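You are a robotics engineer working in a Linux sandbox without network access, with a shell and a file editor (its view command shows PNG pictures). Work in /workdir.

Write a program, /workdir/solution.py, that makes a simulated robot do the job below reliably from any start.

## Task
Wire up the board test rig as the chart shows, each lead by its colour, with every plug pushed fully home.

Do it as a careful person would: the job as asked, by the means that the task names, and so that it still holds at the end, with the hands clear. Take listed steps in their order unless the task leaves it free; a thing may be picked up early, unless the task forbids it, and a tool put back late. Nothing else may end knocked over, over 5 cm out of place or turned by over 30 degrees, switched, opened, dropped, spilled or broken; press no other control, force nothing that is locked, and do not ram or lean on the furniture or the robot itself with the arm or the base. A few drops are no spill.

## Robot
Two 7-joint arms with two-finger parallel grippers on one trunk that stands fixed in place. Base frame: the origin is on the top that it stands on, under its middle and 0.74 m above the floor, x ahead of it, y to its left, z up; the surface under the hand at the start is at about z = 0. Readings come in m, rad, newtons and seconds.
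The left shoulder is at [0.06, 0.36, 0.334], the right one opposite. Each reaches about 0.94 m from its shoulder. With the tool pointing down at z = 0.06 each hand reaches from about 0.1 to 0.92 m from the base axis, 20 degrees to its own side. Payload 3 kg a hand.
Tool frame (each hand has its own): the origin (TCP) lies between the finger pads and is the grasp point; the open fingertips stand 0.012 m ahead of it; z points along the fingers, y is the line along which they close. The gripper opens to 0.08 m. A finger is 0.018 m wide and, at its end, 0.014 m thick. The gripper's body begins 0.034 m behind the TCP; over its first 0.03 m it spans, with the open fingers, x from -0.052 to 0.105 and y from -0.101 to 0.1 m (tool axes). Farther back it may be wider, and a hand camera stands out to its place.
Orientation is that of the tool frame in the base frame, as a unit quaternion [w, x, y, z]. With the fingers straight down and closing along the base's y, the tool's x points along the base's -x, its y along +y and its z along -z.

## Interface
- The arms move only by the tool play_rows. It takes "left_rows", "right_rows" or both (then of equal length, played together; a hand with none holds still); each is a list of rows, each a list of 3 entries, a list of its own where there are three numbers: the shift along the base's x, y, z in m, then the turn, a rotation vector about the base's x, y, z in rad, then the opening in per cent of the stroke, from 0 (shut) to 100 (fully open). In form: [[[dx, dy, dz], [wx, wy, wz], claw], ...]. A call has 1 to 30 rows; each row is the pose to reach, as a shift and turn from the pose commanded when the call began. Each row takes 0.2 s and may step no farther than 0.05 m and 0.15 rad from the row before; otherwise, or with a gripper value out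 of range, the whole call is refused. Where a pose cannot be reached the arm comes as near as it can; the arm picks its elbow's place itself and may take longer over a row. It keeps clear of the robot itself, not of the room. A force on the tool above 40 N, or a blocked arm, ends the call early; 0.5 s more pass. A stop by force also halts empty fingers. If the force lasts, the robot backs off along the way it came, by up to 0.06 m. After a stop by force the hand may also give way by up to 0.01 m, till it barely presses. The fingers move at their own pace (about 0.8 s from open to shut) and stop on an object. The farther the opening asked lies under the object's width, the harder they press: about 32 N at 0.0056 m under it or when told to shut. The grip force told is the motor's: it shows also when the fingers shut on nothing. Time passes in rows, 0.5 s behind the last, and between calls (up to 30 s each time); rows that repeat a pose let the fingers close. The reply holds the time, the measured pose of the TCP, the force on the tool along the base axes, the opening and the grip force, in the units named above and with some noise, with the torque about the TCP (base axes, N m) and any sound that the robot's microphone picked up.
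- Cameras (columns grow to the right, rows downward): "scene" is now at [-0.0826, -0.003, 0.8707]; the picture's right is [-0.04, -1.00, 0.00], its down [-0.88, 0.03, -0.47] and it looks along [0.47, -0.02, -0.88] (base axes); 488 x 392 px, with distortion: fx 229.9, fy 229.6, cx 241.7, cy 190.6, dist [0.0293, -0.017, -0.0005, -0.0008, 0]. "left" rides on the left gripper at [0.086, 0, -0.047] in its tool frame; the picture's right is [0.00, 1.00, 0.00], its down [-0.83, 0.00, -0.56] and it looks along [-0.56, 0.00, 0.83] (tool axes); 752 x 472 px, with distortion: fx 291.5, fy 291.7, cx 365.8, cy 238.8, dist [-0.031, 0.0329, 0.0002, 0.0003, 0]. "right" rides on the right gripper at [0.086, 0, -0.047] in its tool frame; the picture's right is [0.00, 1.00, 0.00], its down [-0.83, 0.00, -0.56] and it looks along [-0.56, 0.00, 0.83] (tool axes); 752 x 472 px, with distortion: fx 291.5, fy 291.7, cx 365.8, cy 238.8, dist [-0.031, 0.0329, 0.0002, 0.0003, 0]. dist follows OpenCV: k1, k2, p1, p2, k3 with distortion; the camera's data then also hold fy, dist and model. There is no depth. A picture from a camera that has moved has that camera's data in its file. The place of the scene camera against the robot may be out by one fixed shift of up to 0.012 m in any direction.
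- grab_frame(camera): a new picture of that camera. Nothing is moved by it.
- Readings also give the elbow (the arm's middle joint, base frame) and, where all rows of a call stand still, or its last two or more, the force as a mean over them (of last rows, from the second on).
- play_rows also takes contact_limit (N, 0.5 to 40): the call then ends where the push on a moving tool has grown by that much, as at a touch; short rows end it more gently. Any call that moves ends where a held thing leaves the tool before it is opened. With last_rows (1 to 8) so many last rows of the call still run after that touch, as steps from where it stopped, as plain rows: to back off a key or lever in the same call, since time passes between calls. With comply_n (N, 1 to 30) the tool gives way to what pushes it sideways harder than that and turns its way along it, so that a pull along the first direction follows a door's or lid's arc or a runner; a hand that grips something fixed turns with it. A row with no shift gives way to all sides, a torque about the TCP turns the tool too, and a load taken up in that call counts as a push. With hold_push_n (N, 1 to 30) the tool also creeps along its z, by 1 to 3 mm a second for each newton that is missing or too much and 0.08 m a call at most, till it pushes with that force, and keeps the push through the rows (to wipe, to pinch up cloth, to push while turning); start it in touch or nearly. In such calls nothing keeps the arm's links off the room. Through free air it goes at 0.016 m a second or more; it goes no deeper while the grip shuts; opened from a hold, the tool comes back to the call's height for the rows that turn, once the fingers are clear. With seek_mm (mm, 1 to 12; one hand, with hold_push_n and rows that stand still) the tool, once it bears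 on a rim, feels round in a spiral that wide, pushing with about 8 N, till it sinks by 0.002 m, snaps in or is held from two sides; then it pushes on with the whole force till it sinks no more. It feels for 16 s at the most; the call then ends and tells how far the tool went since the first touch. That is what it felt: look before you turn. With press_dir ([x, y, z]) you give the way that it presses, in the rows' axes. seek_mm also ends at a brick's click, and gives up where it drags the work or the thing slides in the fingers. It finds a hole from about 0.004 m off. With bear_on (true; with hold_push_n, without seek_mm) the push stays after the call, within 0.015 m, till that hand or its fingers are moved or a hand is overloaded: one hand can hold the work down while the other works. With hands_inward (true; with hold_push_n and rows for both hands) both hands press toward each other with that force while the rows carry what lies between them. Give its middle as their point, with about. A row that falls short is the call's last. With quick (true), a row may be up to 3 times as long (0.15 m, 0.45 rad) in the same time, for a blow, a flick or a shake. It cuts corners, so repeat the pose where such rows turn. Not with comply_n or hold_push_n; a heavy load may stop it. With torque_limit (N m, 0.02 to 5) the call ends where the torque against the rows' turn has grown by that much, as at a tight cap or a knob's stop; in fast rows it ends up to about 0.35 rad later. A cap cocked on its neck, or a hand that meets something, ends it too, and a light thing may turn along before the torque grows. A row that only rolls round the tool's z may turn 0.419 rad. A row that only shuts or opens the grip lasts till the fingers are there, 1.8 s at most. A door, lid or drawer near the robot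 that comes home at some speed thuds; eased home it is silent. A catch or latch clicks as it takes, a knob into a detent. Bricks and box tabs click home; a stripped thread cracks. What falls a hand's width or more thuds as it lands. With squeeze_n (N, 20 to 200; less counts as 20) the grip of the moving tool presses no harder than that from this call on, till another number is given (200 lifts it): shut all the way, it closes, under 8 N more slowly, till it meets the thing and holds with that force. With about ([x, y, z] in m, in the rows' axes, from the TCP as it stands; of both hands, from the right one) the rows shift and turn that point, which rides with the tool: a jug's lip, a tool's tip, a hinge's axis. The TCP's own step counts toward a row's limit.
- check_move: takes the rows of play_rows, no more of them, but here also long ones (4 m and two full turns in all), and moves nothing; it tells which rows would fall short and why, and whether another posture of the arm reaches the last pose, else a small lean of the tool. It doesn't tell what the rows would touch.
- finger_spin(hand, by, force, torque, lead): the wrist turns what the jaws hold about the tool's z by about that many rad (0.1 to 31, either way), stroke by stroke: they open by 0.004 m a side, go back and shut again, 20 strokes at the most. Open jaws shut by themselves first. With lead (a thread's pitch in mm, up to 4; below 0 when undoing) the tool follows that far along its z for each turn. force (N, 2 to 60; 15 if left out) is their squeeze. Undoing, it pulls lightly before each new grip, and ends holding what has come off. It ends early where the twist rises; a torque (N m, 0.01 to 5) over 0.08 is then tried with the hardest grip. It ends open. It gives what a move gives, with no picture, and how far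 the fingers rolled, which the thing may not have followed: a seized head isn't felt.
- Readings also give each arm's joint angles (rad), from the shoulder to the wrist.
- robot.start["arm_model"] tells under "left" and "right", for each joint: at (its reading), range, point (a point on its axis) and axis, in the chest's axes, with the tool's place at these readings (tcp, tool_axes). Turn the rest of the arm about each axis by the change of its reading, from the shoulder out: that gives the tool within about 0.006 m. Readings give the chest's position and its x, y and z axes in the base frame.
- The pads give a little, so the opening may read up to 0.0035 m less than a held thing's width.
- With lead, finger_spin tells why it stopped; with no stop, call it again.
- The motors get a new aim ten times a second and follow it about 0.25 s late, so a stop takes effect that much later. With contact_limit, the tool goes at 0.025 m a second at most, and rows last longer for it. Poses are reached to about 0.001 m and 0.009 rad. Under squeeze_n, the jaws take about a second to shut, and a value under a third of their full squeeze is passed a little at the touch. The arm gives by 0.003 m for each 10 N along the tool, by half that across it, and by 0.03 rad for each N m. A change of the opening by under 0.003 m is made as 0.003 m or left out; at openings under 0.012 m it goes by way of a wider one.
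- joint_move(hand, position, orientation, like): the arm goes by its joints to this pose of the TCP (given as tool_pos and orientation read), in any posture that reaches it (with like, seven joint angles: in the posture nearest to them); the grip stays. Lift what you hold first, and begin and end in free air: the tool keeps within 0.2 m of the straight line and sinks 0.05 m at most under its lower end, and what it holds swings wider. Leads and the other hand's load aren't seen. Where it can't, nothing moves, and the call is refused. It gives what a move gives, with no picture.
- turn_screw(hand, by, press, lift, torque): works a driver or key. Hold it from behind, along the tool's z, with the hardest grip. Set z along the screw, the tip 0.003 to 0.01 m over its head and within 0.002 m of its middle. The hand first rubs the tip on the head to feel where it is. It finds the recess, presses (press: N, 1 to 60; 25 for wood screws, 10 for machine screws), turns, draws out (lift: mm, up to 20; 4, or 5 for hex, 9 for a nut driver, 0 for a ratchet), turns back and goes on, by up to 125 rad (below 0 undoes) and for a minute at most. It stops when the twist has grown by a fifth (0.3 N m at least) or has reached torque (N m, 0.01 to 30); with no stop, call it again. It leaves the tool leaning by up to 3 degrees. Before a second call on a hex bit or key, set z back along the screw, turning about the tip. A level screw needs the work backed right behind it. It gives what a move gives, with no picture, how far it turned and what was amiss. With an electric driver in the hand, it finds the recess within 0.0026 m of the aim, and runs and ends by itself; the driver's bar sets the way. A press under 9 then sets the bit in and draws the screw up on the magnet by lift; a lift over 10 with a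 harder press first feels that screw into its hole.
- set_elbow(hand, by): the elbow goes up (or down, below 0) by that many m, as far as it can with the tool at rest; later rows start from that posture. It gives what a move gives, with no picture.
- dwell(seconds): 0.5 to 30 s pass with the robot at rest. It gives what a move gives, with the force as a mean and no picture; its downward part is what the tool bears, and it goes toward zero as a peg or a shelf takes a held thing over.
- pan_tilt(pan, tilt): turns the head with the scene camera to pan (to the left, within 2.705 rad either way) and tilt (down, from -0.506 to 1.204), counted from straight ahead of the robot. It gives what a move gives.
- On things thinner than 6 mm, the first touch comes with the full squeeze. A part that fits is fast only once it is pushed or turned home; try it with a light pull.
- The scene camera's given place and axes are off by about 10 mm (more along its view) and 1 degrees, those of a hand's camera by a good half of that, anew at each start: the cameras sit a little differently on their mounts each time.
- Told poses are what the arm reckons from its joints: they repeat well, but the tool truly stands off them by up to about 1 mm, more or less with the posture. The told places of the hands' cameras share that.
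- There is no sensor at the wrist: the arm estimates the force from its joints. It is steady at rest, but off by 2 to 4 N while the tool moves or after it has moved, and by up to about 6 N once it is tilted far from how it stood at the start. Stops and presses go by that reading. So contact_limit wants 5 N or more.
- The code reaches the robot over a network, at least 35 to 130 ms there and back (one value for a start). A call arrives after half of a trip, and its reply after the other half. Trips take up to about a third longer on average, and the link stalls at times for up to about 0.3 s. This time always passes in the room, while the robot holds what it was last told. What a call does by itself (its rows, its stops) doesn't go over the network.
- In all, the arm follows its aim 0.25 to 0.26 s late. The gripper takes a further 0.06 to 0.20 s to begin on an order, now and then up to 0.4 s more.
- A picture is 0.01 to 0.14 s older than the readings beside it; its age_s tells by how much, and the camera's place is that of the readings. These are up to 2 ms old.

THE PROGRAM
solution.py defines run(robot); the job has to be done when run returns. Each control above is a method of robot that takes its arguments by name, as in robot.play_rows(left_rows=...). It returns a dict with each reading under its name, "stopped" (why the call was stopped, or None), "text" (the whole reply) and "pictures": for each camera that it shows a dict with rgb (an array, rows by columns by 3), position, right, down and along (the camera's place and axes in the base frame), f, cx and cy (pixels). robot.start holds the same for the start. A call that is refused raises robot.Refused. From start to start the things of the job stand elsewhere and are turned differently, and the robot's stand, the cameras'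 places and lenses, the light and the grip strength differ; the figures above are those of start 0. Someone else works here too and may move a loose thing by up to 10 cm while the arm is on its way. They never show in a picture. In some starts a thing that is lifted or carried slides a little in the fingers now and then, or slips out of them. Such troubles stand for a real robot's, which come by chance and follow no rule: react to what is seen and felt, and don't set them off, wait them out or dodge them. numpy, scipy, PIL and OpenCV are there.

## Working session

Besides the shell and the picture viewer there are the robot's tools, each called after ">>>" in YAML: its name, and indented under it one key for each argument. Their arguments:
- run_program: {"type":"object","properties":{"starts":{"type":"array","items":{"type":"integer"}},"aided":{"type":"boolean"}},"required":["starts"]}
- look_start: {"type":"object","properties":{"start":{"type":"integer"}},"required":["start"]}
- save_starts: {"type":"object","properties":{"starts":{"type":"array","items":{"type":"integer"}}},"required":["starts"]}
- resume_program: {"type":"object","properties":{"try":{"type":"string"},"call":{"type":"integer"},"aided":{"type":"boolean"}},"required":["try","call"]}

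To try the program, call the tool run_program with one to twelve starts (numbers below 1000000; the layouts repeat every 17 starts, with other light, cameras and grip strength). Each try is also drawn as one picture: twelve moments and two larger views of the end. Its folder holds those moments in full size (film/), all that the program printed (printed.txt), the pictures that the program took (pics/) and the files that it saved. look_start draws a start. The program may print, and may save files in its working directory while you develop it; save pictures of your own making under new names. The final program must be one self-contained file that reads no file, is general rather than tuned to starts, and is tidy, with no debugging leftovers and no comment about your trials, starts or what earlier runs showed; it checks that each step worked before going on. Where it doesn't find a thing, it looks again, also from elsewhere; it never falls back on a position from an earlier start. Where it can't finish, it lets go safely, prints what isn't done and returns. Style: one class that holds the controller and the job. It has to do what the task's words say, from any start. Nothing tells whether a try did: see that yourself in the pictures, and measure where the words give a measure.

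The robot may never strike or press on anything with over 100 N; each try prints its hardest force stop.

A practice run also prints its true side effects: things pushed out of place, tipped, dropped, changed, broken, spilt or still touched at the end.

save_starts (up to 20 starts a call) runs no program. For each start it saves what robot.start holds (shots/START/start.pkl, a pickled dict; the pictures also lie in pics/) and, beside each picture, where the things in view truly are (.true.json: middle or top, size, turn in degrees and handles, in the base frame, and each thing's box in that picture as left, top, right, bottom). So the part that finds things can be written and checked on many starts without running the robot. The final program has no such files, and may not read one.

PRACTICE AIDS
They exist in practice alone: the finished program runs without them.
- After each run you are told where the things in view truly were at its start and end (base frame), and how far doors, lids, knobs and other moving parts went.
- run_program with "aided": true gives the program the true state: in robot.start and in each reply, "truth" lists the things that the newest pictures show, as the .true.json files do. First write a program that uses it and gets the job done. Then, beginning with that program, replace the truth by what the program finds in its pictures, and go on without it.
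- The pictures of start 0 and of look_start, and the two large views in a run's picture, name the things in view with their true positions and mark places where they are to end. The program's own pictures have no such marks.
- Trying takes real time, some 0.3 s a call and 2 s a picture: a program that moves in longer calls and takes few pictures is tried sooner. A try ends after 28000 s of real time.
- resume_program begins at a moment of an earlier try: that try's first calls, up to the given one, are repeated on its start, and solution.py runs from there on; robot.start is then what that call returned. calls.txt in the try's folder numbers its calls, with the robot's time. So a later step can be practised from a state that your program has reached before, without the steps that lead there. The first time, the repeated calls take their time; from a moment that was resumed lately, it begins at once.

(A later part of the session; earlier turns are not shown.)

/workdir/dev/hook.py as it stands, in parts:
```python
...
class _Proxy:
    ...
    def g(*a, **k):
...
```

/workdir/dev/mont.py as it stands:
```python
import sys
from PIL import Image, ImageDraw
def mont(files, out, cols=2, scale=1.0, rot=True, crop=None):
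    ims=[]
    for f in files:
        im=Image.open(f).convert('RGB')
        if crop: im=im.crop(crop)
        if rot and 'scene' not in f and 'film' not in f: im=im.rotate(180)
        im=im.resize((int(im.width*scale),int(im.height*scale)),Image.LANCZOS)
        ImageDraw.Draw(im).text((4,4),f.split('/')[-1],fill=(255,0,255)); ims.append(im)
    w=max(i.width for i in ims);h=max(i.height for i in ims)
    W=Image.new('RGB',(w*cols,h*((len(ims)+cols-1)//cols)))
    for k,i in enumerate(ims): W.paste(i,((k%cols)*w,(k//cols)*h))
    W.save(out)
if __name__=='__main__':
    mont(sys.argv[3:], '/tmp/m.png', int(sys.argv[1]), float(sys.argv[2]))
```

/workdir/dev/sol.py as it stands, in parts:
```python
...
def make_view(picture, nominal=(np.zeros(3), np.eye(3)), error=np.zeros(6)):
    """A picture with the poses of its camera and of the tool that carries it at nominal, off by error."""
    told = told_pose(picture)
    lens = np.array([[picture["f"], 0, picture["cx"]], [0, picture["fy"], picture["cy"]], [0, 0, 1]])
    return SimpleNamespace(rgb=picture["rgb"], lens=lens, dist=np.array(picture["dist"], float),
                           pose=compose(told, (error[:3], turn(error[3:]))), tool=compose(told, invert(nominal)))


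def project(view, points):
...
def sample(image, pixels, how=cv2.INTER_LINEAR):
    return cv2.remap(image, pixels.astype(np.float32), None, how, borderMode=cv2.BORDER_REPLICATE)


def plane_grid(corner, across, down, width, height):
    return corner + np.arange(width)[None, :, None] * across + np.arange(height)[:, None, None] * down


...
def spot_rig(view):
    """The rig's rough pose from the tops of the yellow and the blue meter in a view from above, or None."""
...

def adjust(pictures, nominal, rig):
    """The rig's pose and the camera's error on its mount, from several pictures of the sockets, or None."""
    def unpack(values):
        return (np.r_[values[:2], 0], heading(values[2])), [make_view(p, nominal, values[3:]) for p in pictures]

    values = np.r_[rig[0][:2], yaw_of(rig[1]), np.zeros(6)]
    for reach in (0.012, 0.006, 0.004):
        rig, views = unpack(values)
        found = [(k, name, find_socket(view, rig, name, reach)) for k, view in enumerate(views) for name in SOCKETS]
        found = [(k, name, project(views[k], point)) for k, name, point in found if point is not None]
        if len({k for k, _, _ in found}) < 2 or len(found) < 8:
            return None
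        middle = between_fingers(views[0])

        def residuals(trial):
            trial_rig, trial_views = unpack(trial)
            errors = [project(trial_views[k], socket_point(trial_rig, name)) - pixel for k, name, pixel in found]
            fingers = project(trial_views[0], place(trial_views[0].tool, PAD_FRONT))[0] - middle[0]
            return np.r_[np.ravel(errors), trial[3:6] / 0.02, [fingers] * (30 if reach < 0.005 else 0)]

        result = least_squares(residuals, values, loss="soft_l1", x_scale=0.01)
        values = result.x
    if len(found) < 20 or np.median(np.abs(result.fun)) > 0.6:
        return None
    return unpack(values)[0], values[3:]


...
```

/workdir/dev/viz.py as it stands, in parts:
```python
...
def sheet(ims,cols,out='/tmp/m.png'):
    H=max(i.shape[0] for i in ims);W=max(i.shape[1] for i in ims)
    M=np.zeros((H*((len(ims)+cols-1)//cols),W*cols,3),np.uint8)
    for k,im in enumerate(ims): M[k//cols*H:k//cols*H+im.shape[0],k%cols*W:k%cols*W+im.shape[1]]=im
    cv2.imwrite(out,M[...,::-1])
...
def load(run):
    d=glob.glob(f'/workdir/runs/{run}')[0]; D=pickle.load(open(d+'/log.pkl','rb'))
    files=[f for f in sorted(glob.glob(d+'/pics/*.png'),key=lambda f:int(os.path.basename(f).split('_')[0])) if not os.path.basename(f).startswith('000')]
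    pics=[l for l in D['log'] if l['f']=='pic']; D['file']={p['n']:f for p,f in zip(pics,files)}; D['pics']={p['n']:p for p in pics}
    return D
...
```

```bash
cd /workdir; ls runs/009_start14 runs/009_start14/film; python3 dev/ev.py 009_start14 009_start2 009_start12
```

```text
runs/009_start14:
calls.txt
film
film.png
log.pkl
notes.txt
pics
printed.txt
solution.py

runs/009_start14/film:
00_0s.png
01_37s.png
02_77s.png
03_101s.png
04_142s.png
05_207s.png
06_294s.png
07_407s.png
08_567s.png
09_664s.png
10_777s.png
11_893s.png
== 009_start14
best_order (red, yellow, blue, white, green, black)
#47 P red 367,74 y16 c1.91 >supply + @-21 s0.0 t0.48 
#72 P red 384,34 y25 c1.91 >current A @-21 s-0.2 t0.35 
#97 P yellow 361,-111 y-28 c1.93 >current COM @-21 s0.0 t0.28 
#120 P yellow 342,-148 y-32 c1.94 >jig BAT+ @-21 s0.0 t0.25 
#149 P blue 366,-314 y-12 c1.98 >jig RAIL @-21 s0.0 t0.25 
   #152 #152 REFUSED joint_move it found no way there; nothing moved
   #154 #154 REFUSED joint_move it found no way there; nothing moved
#178 P blue 360,-352 y-44 c1.93 >voltage V @-21 s0.4 t0.28 
   #181 #181 REFUSED joint_move it found no way there; nothing moved
   #183 #183 REFUSED joint_move it found no way there; nothing moved
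   #192 #192 REFUSED joint_move it found no way there; nothing moved
   #194 #194 REFUSED joint_move it found no way there; nothing moved
#213 P white 333,-204 y-17 c1.88 >jig USB @-21 s0.0 t0.25 
   #216 #216 REFUSED joint_move it found no way there; nothing moved
   #217 !! take RuntimeError('the arm fell short of its goal')
#223 P white 333,-204 y-17 c1.88 >jig USB @-21 s0.0 t0.25 
   #226 #226 REFUSED joint_move it found no way there; nothing moved
   #228 #228 REFUSED joint_move it found no way there; nothing moved
#253 P white 324,-247 y-4 c1.45 >flash unit USB @-21 s0.0 t0.25 l27 h112
   #256 #256 REFUSED joint_move it found no way there; nothing moved
   #257 !! take RuntimeError('the arm fell short of its goal')
#263 P white 325,-247 y-4 c1.48 >flash unit USB @-21 s0.0 t0.25 l23 h112
   #266 #266 REFUSED joint_move it found no way there; nothing moved
   #267 !! take RuntimeError('the arm fell short of its goal')
#273 FETCH white 324,-247 y-4 c1.47 >flash unit USB @-34 s-0.3 t0.00 l50 h104
   #276 #276 REFUSED joint_move it found no way there; nothing moved
   #277 !! take RuntimeError('the arm fell short of its goal')
#284 FETCH white 324,-247 y-4 c1.49 >flash unit USB @-54 s-0.1 t0.00 l79 h94
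   #287 #287 REFUSED joint_move it found no way there; nothing moved
   #288 !! take RuntimeError('the arm fell short of its goal')
#295 FETCH white 324,-247 y-4 c1.47 >flash unit USB @-44 s0.1 t0.00 l83 h100
   #298 #298 REFUSED joint_move it found no way there; nothing moved
   #299 !! take RuntimeError('the arm fell short of its goal')
#305 FETCH white 324,-247 y-4 c1.46 >flash unit USB @-64 s-0.1 t0.00 l73 h89
   #308 #308 REFUSED joint_move it found no way there; nothing moved
   #309 !! take RuntimeError('the arm fell short of its goal')
#317 P green 288,-61 y-40 c1.96 >voltage COM @-21 s0.0 t0.25 l86 h114
   #332 #332 REFUSED joint_move it found no way there; nothing moved
#351 FETCH green 386,51 y24 c1.84 >jig GND @-44 s-0.4 t0.20 h111
   #358 !! take RuntimeError('something lies under the hand')
   #361 !! next_step LookupError('a plug lies where no hand can take it')
#366 P black 353,36 y66 c1.87 >jig BAT- @-21 s-0.8 t0.30 h319
   #379 !! aim RuntimeError('stopped (left hand): the force on the tool passed its limit at 45 N (the readings are fro
   #382 !! lay_down RuntimeError('stopped (left hand): the force on the tool passed its limit at 55 N (the readings ar
   #385 > shed_cable ()
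   #388 > shed_cable ()
#396 P black 258,167 y77 c1.92 >supply - @-21 s0.0 t0.50 
   #450 #450 REFUSED joint_move it found no way there; nothing moved
   #451 !! locate RuntimeError('the arm fell short of its goal')
   #477 #477 REFUSED joint_move it found no way there; nothing moved
   #478 !! locate RuntimeError('the arm fell short of its goal')
   #504 #504 REFUSED joint_move it found no way there; nothing moved
   #505 !! locate RuntimeError('the arm fell short of its goal')
   #529 #529 REFUSED joint_move it found no way there; nothing moved
   #530 !! locate RuntimeError('the arm fell short of its goal')
#546 FETCH black 360,-8 y27 c1.02 >jig BAT- @-34 s-0.3 t0.20 b48 h561
   #553 !! take RuntimeError('something lies under the hand')
   #554 > shed_cable ()
   #557 > shed_cable ()
   #561 !! locate RuntimeError('stopped (right hand): the force on the tool passed its limit at 47 N (the readings are
   #562 !! locate RuntimeError('stopped (right hand): the force on the tool passed its limit at 44 N (the readings are
   #563 !! locate RuntimeError('stopped (right hand): the force on the tool passed its limit at 46 N (the readings are
   #564 !! locate RuntimeError('stopped (right hand): the force on the tool passed its limit at 59 N (the readings are
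   #565 !! locate RuntimeError('stopped (right hand): the force on the tool passed its limit at 46 N (the readings are
   #566 !! locate RuntimeError('stopped (right hand): the force on the tool passed its limit at 59 N (the readings are
   #567 !! locate RuntimeError('stopped (right hand): the force on the tool passed its limit at 46 N (the readings are
   #570 !! locate RuntimeError('stopped (right hand): the force on the tool passed its limit at 50 N (the readings are
   #571 !! locate RuntimeError('stopped (right hand): the force on the tool passed its limit at 45 N (the readings are
   #572 !! locate RuntimeError('stopped (right hand): the force on the tool passed its limit at 46 N (the readings are
   #573 !! locate RuntimeError('stopped (right hand): the force on the tool passed its limit at 46 N (the readings are
   #574 !! locate RuntimeError('stopped (right hand): the force on the tool passed its limit at 45 N (the readings are
   #575 !! locate RuntimeError('stopped (right hand): the force on the tool passed its limit at 57 N (the readings are
   #577 !! next_step LookupError('a plug lies where no hand can take it')
== 009_start2
best_order (white, red, green, black, yellow, blue)
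#39 P white 394,-260 y-15 c1.80 >flash unit USB @-21 s0.0 t0.25 
   #42 #42 REFUSED joint_move it found no way there; nothing moved
   #44 #44 REFUSED joint_move it found no way there; nothing moved
#69 P white 408,-221 y15 c1.83 >jig USB @-21 s-0.3 t0.25 
   #87 seek: STOP stopped in row 4 (right hand): it sank and bears again, or is held from two sides; the commande
#97 P red 398,141 y14 c1.90 >supply + @-21 s-0.2 t0.55 
#123 P red 409,100 y14 c1.93 >current A @-21 s0.0 t0.33 
#149 P green 425,12 y28 c1.91 >voltage COM @-21 s-0.2 t0.28 
#177 P green 405,38 y66 c1.88 >jig GND @-21 s-0.6 t0.30 
#199 P yellow 402,-108 y-9 c1.63 >current COM @-21 s0.0 t0.28 h142
#225 P yellow 397,-146 y-42 c1.55 >jig BAT+ @-21 s0.2 t0.25 h286
   #238 !! aim RuntimeError('stopped (right hand): the force on the tool passed its limit at 40 N (the readings are fr
#246 P yellow 376,4 y21 c1.91 >jig BAT+ @-21 s0.0 t0.25 
   #265 seek: STOP stopped in row 4 (right hand): it sank and bears again, or is held from two sides; the commande
   #267 !! push_home RuntimeError('the plug does not go home')
#276 P yellow 366,-9 y14 c1.90 >jig BAT+ @-21 s0.0 t0.25 
   #295 seek: STOP stopped in row 4 (right hand): it sank and bears again, or is held from two sides; the commande
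   #297 !! push_home RuntimeError('the plug does not go home')
#310 P yellow 359,86 y41 c1.73 >jig BAT+ @-21 s0.0 t0.25 
#337 P blue 398,-329 y19 c1.96 >jig RAIL @-21 s-0.2 t0.25 
   #340 #340 REFUSED joint_move it found no way there; nothing moved
   #342 #342 REFUSED joint_move it found no way there; nothing moved
#366 FETCH blue 413,-351 y-61 c1.96 >voltage V @-14 s2.5 t0.40 
#383 P blue 367,-265 y-71 c1.97 >voltage V @-21 s0.2 t0.28 
   #386 #386 REFUSED joint_move it found no way there; nothing moved
   #388 #388 REFUSED joint_move it found no way there; nothing moved
   #396 #396 REFUSED joint_move it found no way there; nothing moved
   #398 #398 REFUSED joint_move it found no way there; nothing moved
#423 FETCH black 307,106 y-2 c1.32 >supply - @-34 s0.6 t0.00 b35 l154 
   #430 !! take RuntimeError('something lies under the hand')
#437 FETCH black 306,106 y-2 c1.34 >supply - @-101 s0.2 t0.00 
#456 P black 345,147 y-24 c1.30 >supply - @-21 s0.2 t0.48 l165 h193
   #466 !! take RuntimeError('something lies under the hand')
#472 FETCH black 341,117 y-40 c1.71 >jig BAT- @-53 s-0.0 t0.00 
   #475 #475 REFUSED joint_move it found no way there; nothing moved
#488 P black 372,-18 y-4 c1.85 >jig BAT- @-21 s0.0 t0.25 
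#518 P black 356,140 y41 c1.59 >supply - @-21 s0.0 t0.43 l153 h197
== 009_start12
best_order (red, yellow, blue, white, green, black)
#40 P red 431,282 y6 c1.94 >supply + @-21 s0.0 t0.53 
#65 P red 436,243 y-24 c1.95 >current A @-21 s0.2 t0.40 
#88 P yellow 419,46 y-31 c1.95 >current COM @-21 s0.2 t0.28 
#115 P yellow 394,12 y-41 c1.96 >jig BAT+ @-21 s0.2 t0.25 
#141 P blue 410,-126 y-31 c1.98 >jig RAIL @-21 s0.0 t0.33 
#165 P blue 389,-160 y-51 c1.96 >voltage V @-21 s0.2 t0.28 
#188 P white 391,-32 y-11 c1.76 >jig USB @-21 s0.0 t0.25 h116
#218 P white 395,-81 y-19 c1.86 >flash unit USB @-21 s0.0 t0.25 
   #236 seek: STOP stopped in row 4 (right hand): it sank and bears again, or is held from two sides; the commande
#246 FETCH green 421,175 y-8 c1.30 >jig GND @-64 s-0.2 t0.00 h106
   #254 !! take RuntimeError('the cable is not between the fingers')
#257 FETCH green 396,173 y177 c1.48 >voltage COM @-14 s3.1 t0.00 h161
   #266 !! take RuntimeError('the plug is not between the fingers')
#271 FETCH green 430,166 y-14 c1.41 >voltage COM @-64 s0.2 t0.00 h135
   #279 !! take RuntimeError('the cable is not between the fingers')
#282 FETCH green 440,170 y2 c1.52 >voltage COM @-93 s0.3 t0.00 l3 h60
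   #294 !! lay_down RuntimeError('stopped (left hand): the force on the tool passed its limit at 46 N (the readings ar
#299 P green 408,212 y52 c1.64 >jig GND @-21 s-0.6 t0.25 b2 l107 h232
   #308 !! take RuntimeError('something lies under the hand')
#312 FETCH green 420,199 y27 c1.61 >voltage COM @-112 s1.0 t0.20 l10 h53
   #323 !! lay_down RuntimeError('stopped (left hand): the force on the tool passed its limit at 50 N (the readings ar
#329 P black 384,351 y-37 c1.68 >jig BAT- @-21 s0.0 t0.25 b2 l9 h7
#376 FETCH black 448,394 y44 c1.53 >supply - @-104 s-0.1 t0.40 
   #380 #380 REFUSED joint_move it found no way there; nothing moved
   #389 #389 REFUSED joint_move it found no way there; nothing moved
   #390 !! lay_down RuntimeError('the arm fell short of its goal')
   #394 #394 REFUSED joint_move it found no way there; nothing moved
#401 P black 399,355 y46 c1.94 >supply - @-21 s-0.4 t0.50 
#428 P green 373,192 y62 c1.82 >jig GND @-21 s-0.6 t0.25 b1 l25 h8
   #452 seek: STOP stopped in row 4 (left hand): it sank and bears again, or is held from two sides; the commanded
   #452 !! push_home RuntimeError('the pin does not enter the socket')
#461 P green 388,31 y-17 c1.73 >voltage COM @-21 s0.0 t0.28 
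   #468 !! take RuntimeError('the plug is not between the fingers')
#474 P green 388,30 y-17 c1.55 >voltage COM @-21 s0.0 t0.28 h3
#501 FETCH green 389,198 y104 c1.93 >jig GND @-14 s4.0 t0.40 
   #512 #512 REFUSED joint_move it found no way there; nothing moved
   #513 !! lay_down RuntimeError('the arm fell short of its goal')
#521 FETCH green 351,229 y118 c1.98 >jig GND @-14 s-0.3 t0.00 h8
#545 P green 356,193 y43 c1.94 >jig GND @-21 s0.0 t0.25 
```

View /workdir/runs/009_start14/film.png

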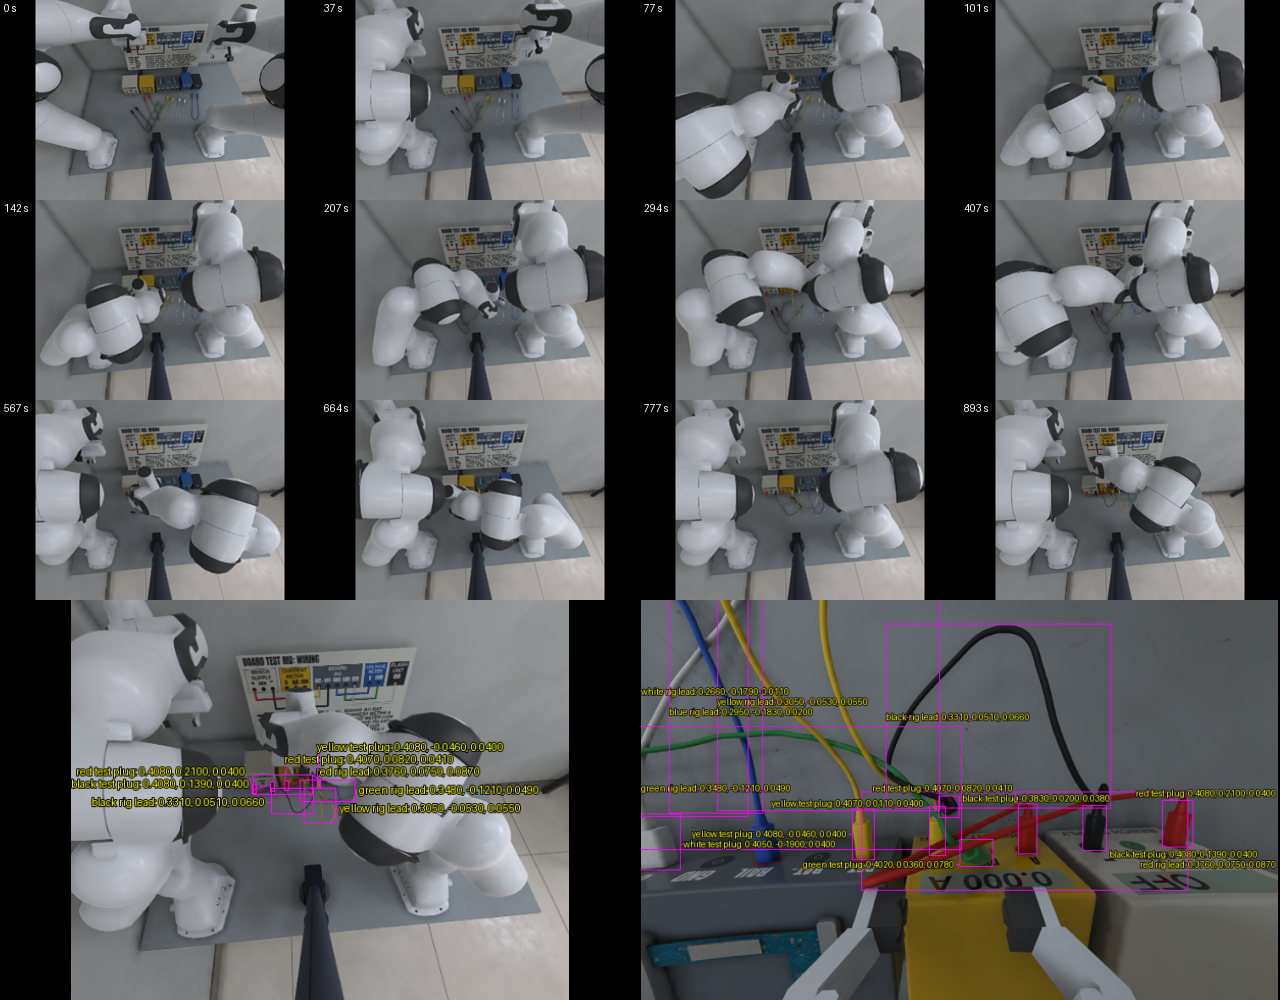

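```bash
cd /workdir; cat dev/tops.py dev/pics.py; grep -n "look_down" runs/009_start14/notes.txt | cut -c1-200 | head -40
```

```text
import sys; sys.path.insert(0,'/workdir/dev')
from viz import *
run=sys.argv[1]; sel=[int(a) for a in sys.argv[2:]]
D=load(run)
L=[l for l in D['log'] if l['f']=='look_down']
print(len(L),[ (i,l['n']) for i,l in enumerate(L)])
ims=[]
for i,l in enumerate(L):
    if sel and i not in sel: continue
    im=cv2.imread(D['file'][l['n']])[:340][::-1,::-1].copy()
    im=np.clip(im*(125/np.median(im)),0,255).astype(np.uint8)
    cv2.putText(im,f'{i} #{l["n"]}',(5,20),0,.7,(0,0,255),2); ims.append(im)
while len(ims)%2: ims.append(ims[0]*0)
cv2.imwrite('/tmp/m.png',np.vstack([np.hstack(ims[i:i+2]) for i in range(0,len(ims),2)]))
import sys; sys.path.insert(0,'/workdir/dev')
from viz import *
from mont import mont
D=load(sys.argv[1]); mont([D['file'][int(n)] for n in sys.argv[4:]],'/tmp/m.png',int(sys.argv[2]),float(sys.argv[3]))
28:= look_down <black [259.3 171.8   5. ] yaw 33 c1.87> <black [282.8 137.    5. ] yaw 35 c1.86> <red [383.   35.3   6. ] yaw 20 c1.95> <red [367.4  74.7   6.1] yaw 17 c1.90> <green [309.4 -25.1   6.2
51:= look_down <green [287.5 -59.8   5.5] yaw -35 c1.96> <green [309.7 -25.8   5.4] yaw -30 c1.95> <yellow [ 360.9 -111.2    5.4] yaw -29 c1.98> <yellow [ 341.2 -148.2    5.4] yaw -29 c1.98> <white [ 
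59:= look_down <black [259.3 171.7   4. ] yaw 33 c1.93> <black [283.  136.6   4.1] yaw 34 c1.90> <red [383.2  34.5   6. ] yaw 20 c1.96> <red [367.4  73.9   7. ] yaw 16 c1.91> <green [309.7 -25.5   6.6
97:= look_down <black [259.  172.5   3.8] yaw 34 c1.96> <black [282.7 137.5   3.8] yaw 32 c1.89> <red [383.6  33.7   6.1] yaw 25 c1.91> <green [287.3 -60.3   6.4] yaw -34 c1.91> <green [310.4  -3.1   
136:= look_down <green [287.7 -60.8   6.7] yaw -33 c1.89> <green [330.2  32.7   7.9] yaw -75 c1.87> <yellow [ 361.2 -110.8    6.2] yaw -28 c1.93> <yellow [ 341.4 -147.4    6.9] yaw -29 c1.93> <white [
171:= look_down <green [288.1 -61.1   6.2] yaw -37 c1.94> <green [329.4  36.7   6. ] yaw 105 c1.50> <yellow [ 341.6 -147.8    6.6] yaw -32 c1.94> <white [ 333.6 -203.7    5.1] yaw -17 c1.82> <white [ 
214:= look_down <white [ 333.  -204.     5.8] yaw -17 c1.95> <white [ 321.2 -244.     5.6] yaw -17 c1.91> <blue [ 366.3 -314.5    6.5] yaw -12 c1.98> <blue [ 357.8 -355.4    6.9] yaw -11 c1.97>
256:= look_down <white [ 332.9 -203.9    5.4] yaw -16 c1.93> <white [ 321.1 -244.1    5.4] yaw -17 c1.92> <blue [ 359.9 -351.9    6.6] yaw -44 c1.93>
305:= look_down <green [288.  -61.5   6.1] yaw -38 c1.94> <white [ 333.2 -203.6    5.6] yaw -17 c1.88> <white [ 321.4 -244.     4.8] yaw -17 c1.46>
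325:= look_down <green [288.3 -61.3   6. ] yaw -38 c1.94> <white [ 333.4 -203.5    5.8] yaw -17 c1.88> <white [ 321.5 -243.9    4.7] yaw -17 c1.46>
368:= look_down <green [288.3 -61.4   5.8] yaw -39 c1.94> <white [ 324.3 -247.     5. ] yaw -4 c1.45>
388:= look_down <green [289.  -61.3   6. ] yaw -39 c1.92> <green [281.  -53.4   5.6] yaw 134 c1.40> <white [ 324.9 -246.8    4.9] yaw -4 c1.48>
408:= look_down <green [288.4 -61.5   6. ] yaw -39 c1.94> <white [ 324.4 -247.1    4.9] yaw -4 c1.47>
429:= look_down <green [288.1 -61.5   6. ] yaw -39 c1.94> <green [280.2 -53.5   5.5] yaw 133 c1.35> <white [ 324.1 -247.1    5. ] yaw -4 c1.49>
450:= look_down <green [288.2 -61.6   5.8] yaw -39 c1.92> <green [279.7 -52.7   5.7] yaw 131 c1.35> <white [ 324.1 -247.     4.9] yaw -4 c1.47>
470:= look_down <green [288.3 -61.5   5.8] yaw -39 c1.95> <white [ 324.3 -247.1    4.9] yaw -4 c1.46>
492:= look_down <black [285.  140.    4.8] yaw 21 c1.67> <green [288.1 -60.9   8.1] yaw -40 c1.96> <green [330.6  32.6   6.3] yaw -77 c1.70>
540:= look_down <black [318.3  48.    5.3] yaw 97 c1.90> <black [259.  167.8   5.4] yaw 74 c1.79> <green [386.2  51.6   7.1] yaw 21 c1.70>
543:= look_down <black [258.8 168.1   5.1] yaw 75 c1.81> <black [318.6  48.2   5.2] yaw 96 c1.79> <green [386.4  51.4   7.3] yaw 24 c1.84>
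564:= look_down <black [353.3  35.6   5.5] yaw 66 c1.87> <black [259.7 166.9   6.6] yaw 75 c1.81> <green [397.8  47.6   6.4] yaw 39 c1.95>
575:= look_down <black [352.8  36.1   4.9] yaw 66 c1.87> <black [257.4 167.8   5.6] yaw 76 c1.80> <green [397.   48.2   6.6] yaw 39 c1.96>
621:= look_down <black [257.2 168.2   5.2] yaw 76 c1.86> <green [363.9  10.7   7.6] yaw 53 c1.72>
624:= look_down <black [257.7 167.3   4.6] yaw 77 c1.92>
668:= look_down <black [356.   -8.9   5.7] yaw 22 c1.00>
673:= look_down <green [364.   12.2   6.3] yaw 39 c1.66>
676:= look_down <black [356.   -7.6   6.2] yaw 22 c1.28> <green [365.   12.    5.6] yaw 42 c1.82> <white [ 323.9 -247.2    5. ] yaw -5 c1.04>
679:= look_down <green [363.8  12.2   6.4] yaw 40 c1.64>
683:= look_down <black [356.6  -5.5   6. ] yaw -2 c1.56> <white [ 324.3 -247.7    5.3] yaw -5 c1.94>
687:= look_down <green [364.4  10.5   7. ] yaw 51 c1.64>
692:= look_down 
696:= look_down <white [ 324.2 -248.     6. ] yaw -4 c1.97>
708:= look_down <black [356.2  -9.2   5.7] yaw 20 c1.00>
713:= look_down <green [364.   11.8   6.6] yaw 40 c1.68>
716:= look_down <black [356.   -7.8   6.3] yaw 21 c1.23> <green [364.6  11.9   5.6] yaw 42 c1.76> <white [ 323.9 -247.1    5.1] yaw -3 c1.05>
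719:= look_down <green [363.9  11.8   6.7] yaw 40 c1.65>
723:= look_down <black [356.3  -5.6   6. ] yaw -0 c1.53> <white [ 324.1 -247.9    5.4] yaw -5 c1.93>
727:= look_down <green [364.4  10.4   7.2] yaw 50 c1.61>
732:= look_down 
736:= look_down <white [ 324.4 -248.     6. ] yaw -4 c1.98>
748:= look_down <black [356.1  -8.9   5.7] yaw 21 c0.98>
```

```bash
cd /workdir; python3 dev/tops.py 009_start14 0 2 3 4 5 16 17 19
```

```text
62 [(0, 24), (1, 43), (2, 47), (3, 72), (4, 97), (5, 119), (6, 148), (7, 177), (8, 212), (9, 222), (10, 252), (11, 262), (12, 272), (13, 283), (14, 294), (15, 304), (16, 315), (17, 349), (18, 351), (19, 361), (20, 366), (21, 393), (22, 395), (23, 426), (24, 430), (25, 432), (26, 434), (27, 437), (28, 440), (29, 444), (30, 447), (31, 453), (32, 457), (33, 459), (34, 461), (35, 464), (36, 467), (37, 471), (38, 474), (39, 480), (40, 484), (41, 486), (42, 488), (43, 491), (44, 494), (45, 498), (46, 501), (47, 507), (48, 511), (49, 513), (50, 516), (51, 519), (52, 523), (53, 526), (54, 532), (55, 536), (56, 538), (57, 540), (58, 543), (59, 546), (60, 569), (61, 577)]
```

View /tmp/m.png

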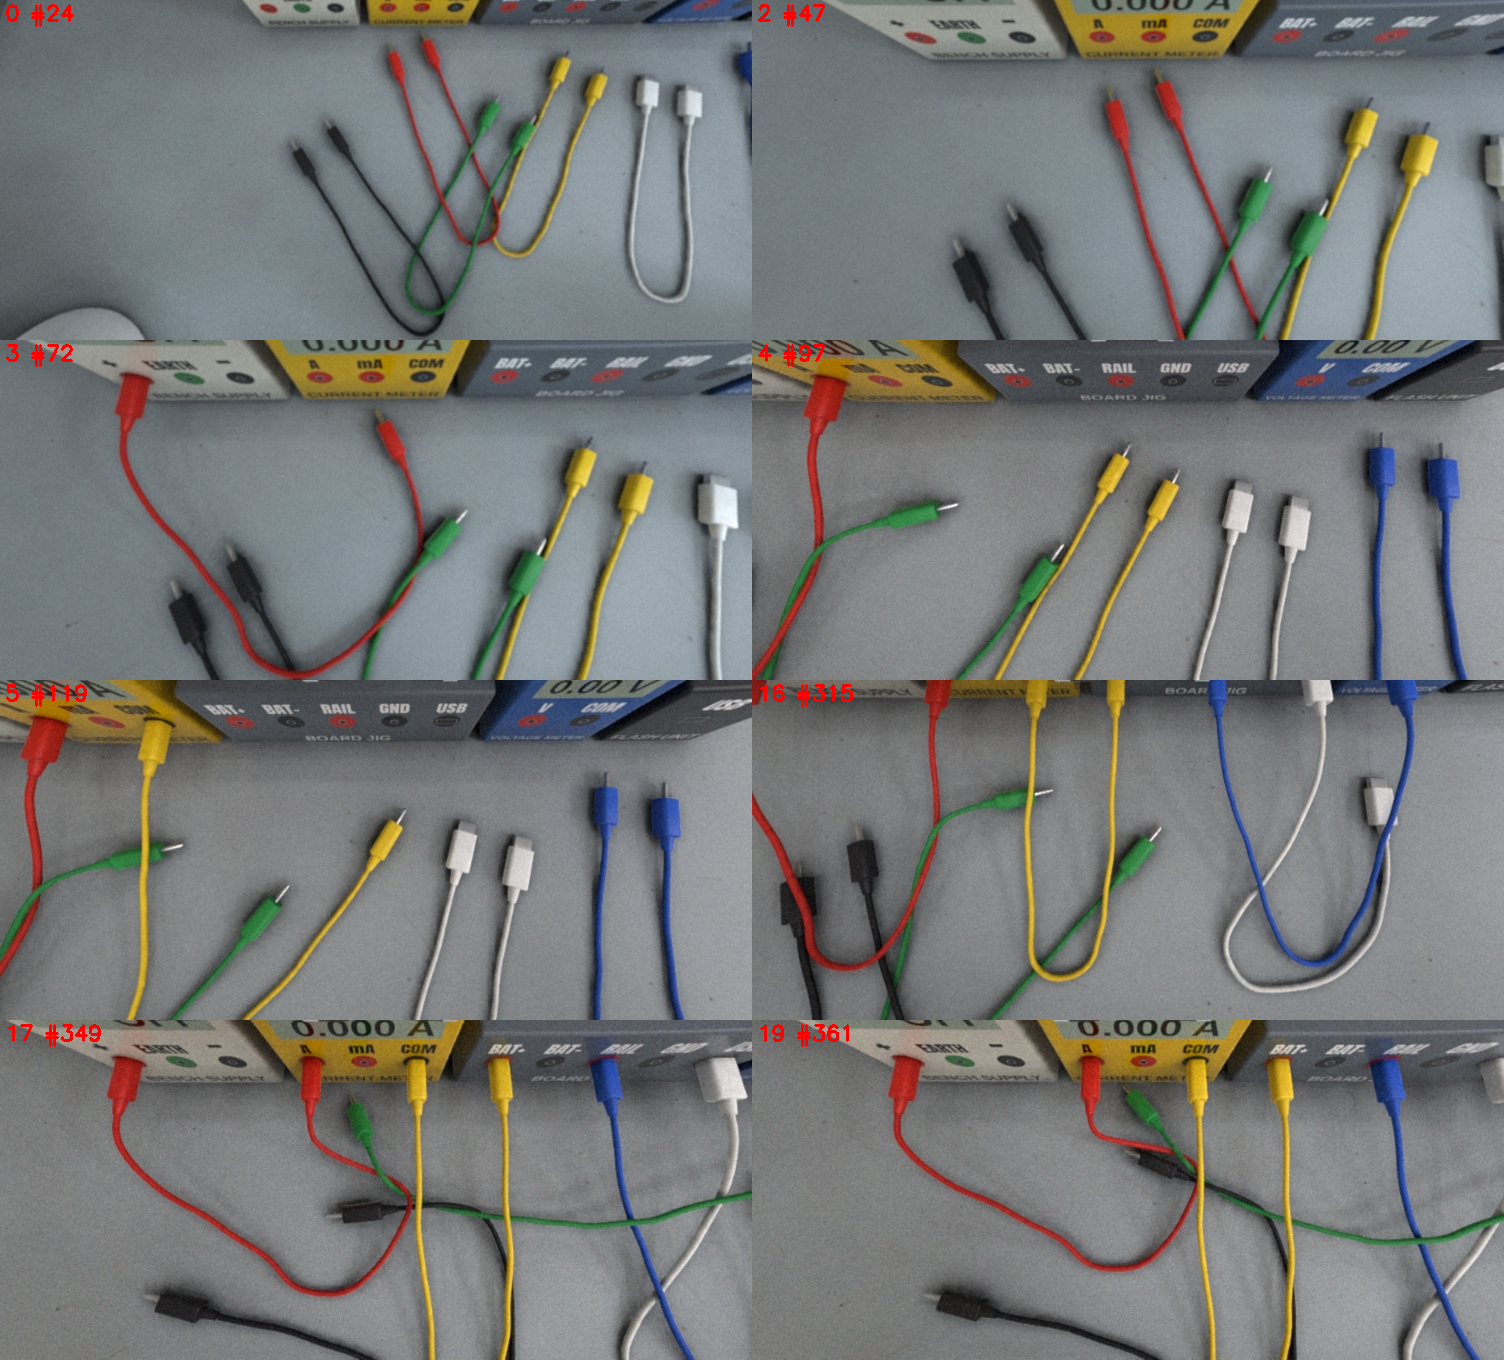

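```bash
cd /workdir; cat > /tmp/a.py <<'E'
import sys; sys.path.insert(0,'/workdir/dev')
from viz import *
ims=[]
for s in range(17):
    st=pickle.load(open(f'/workdir/shots/{s}/start.pkl','rb'))
    v=make_view(st['pictures']['scene']); g=spot_rig(v)
    g0=g[0] if g else np.array([0.47,0,0])
    grid=plane_grid(g0+[0.05,0.60,0.005],np.array([0,-0.002,0]),np.array([-0.002,0,0]),520,200)
    im=sample(v.rgb,project(v,grid),cv2.INTER_CUBIC); im=np.clip(im*(130/np.median(im)),0,255).astype(np.uint8)
    cv2.putText(im,f'{s} {g0[0]:.2f} {g0[1]:.2f}',(5,20),0,.6,(255,0,0),2); ims.append(im)
sheet(ims,3)
E
python3 /tmp/a.py
```

```text
(no output)
```

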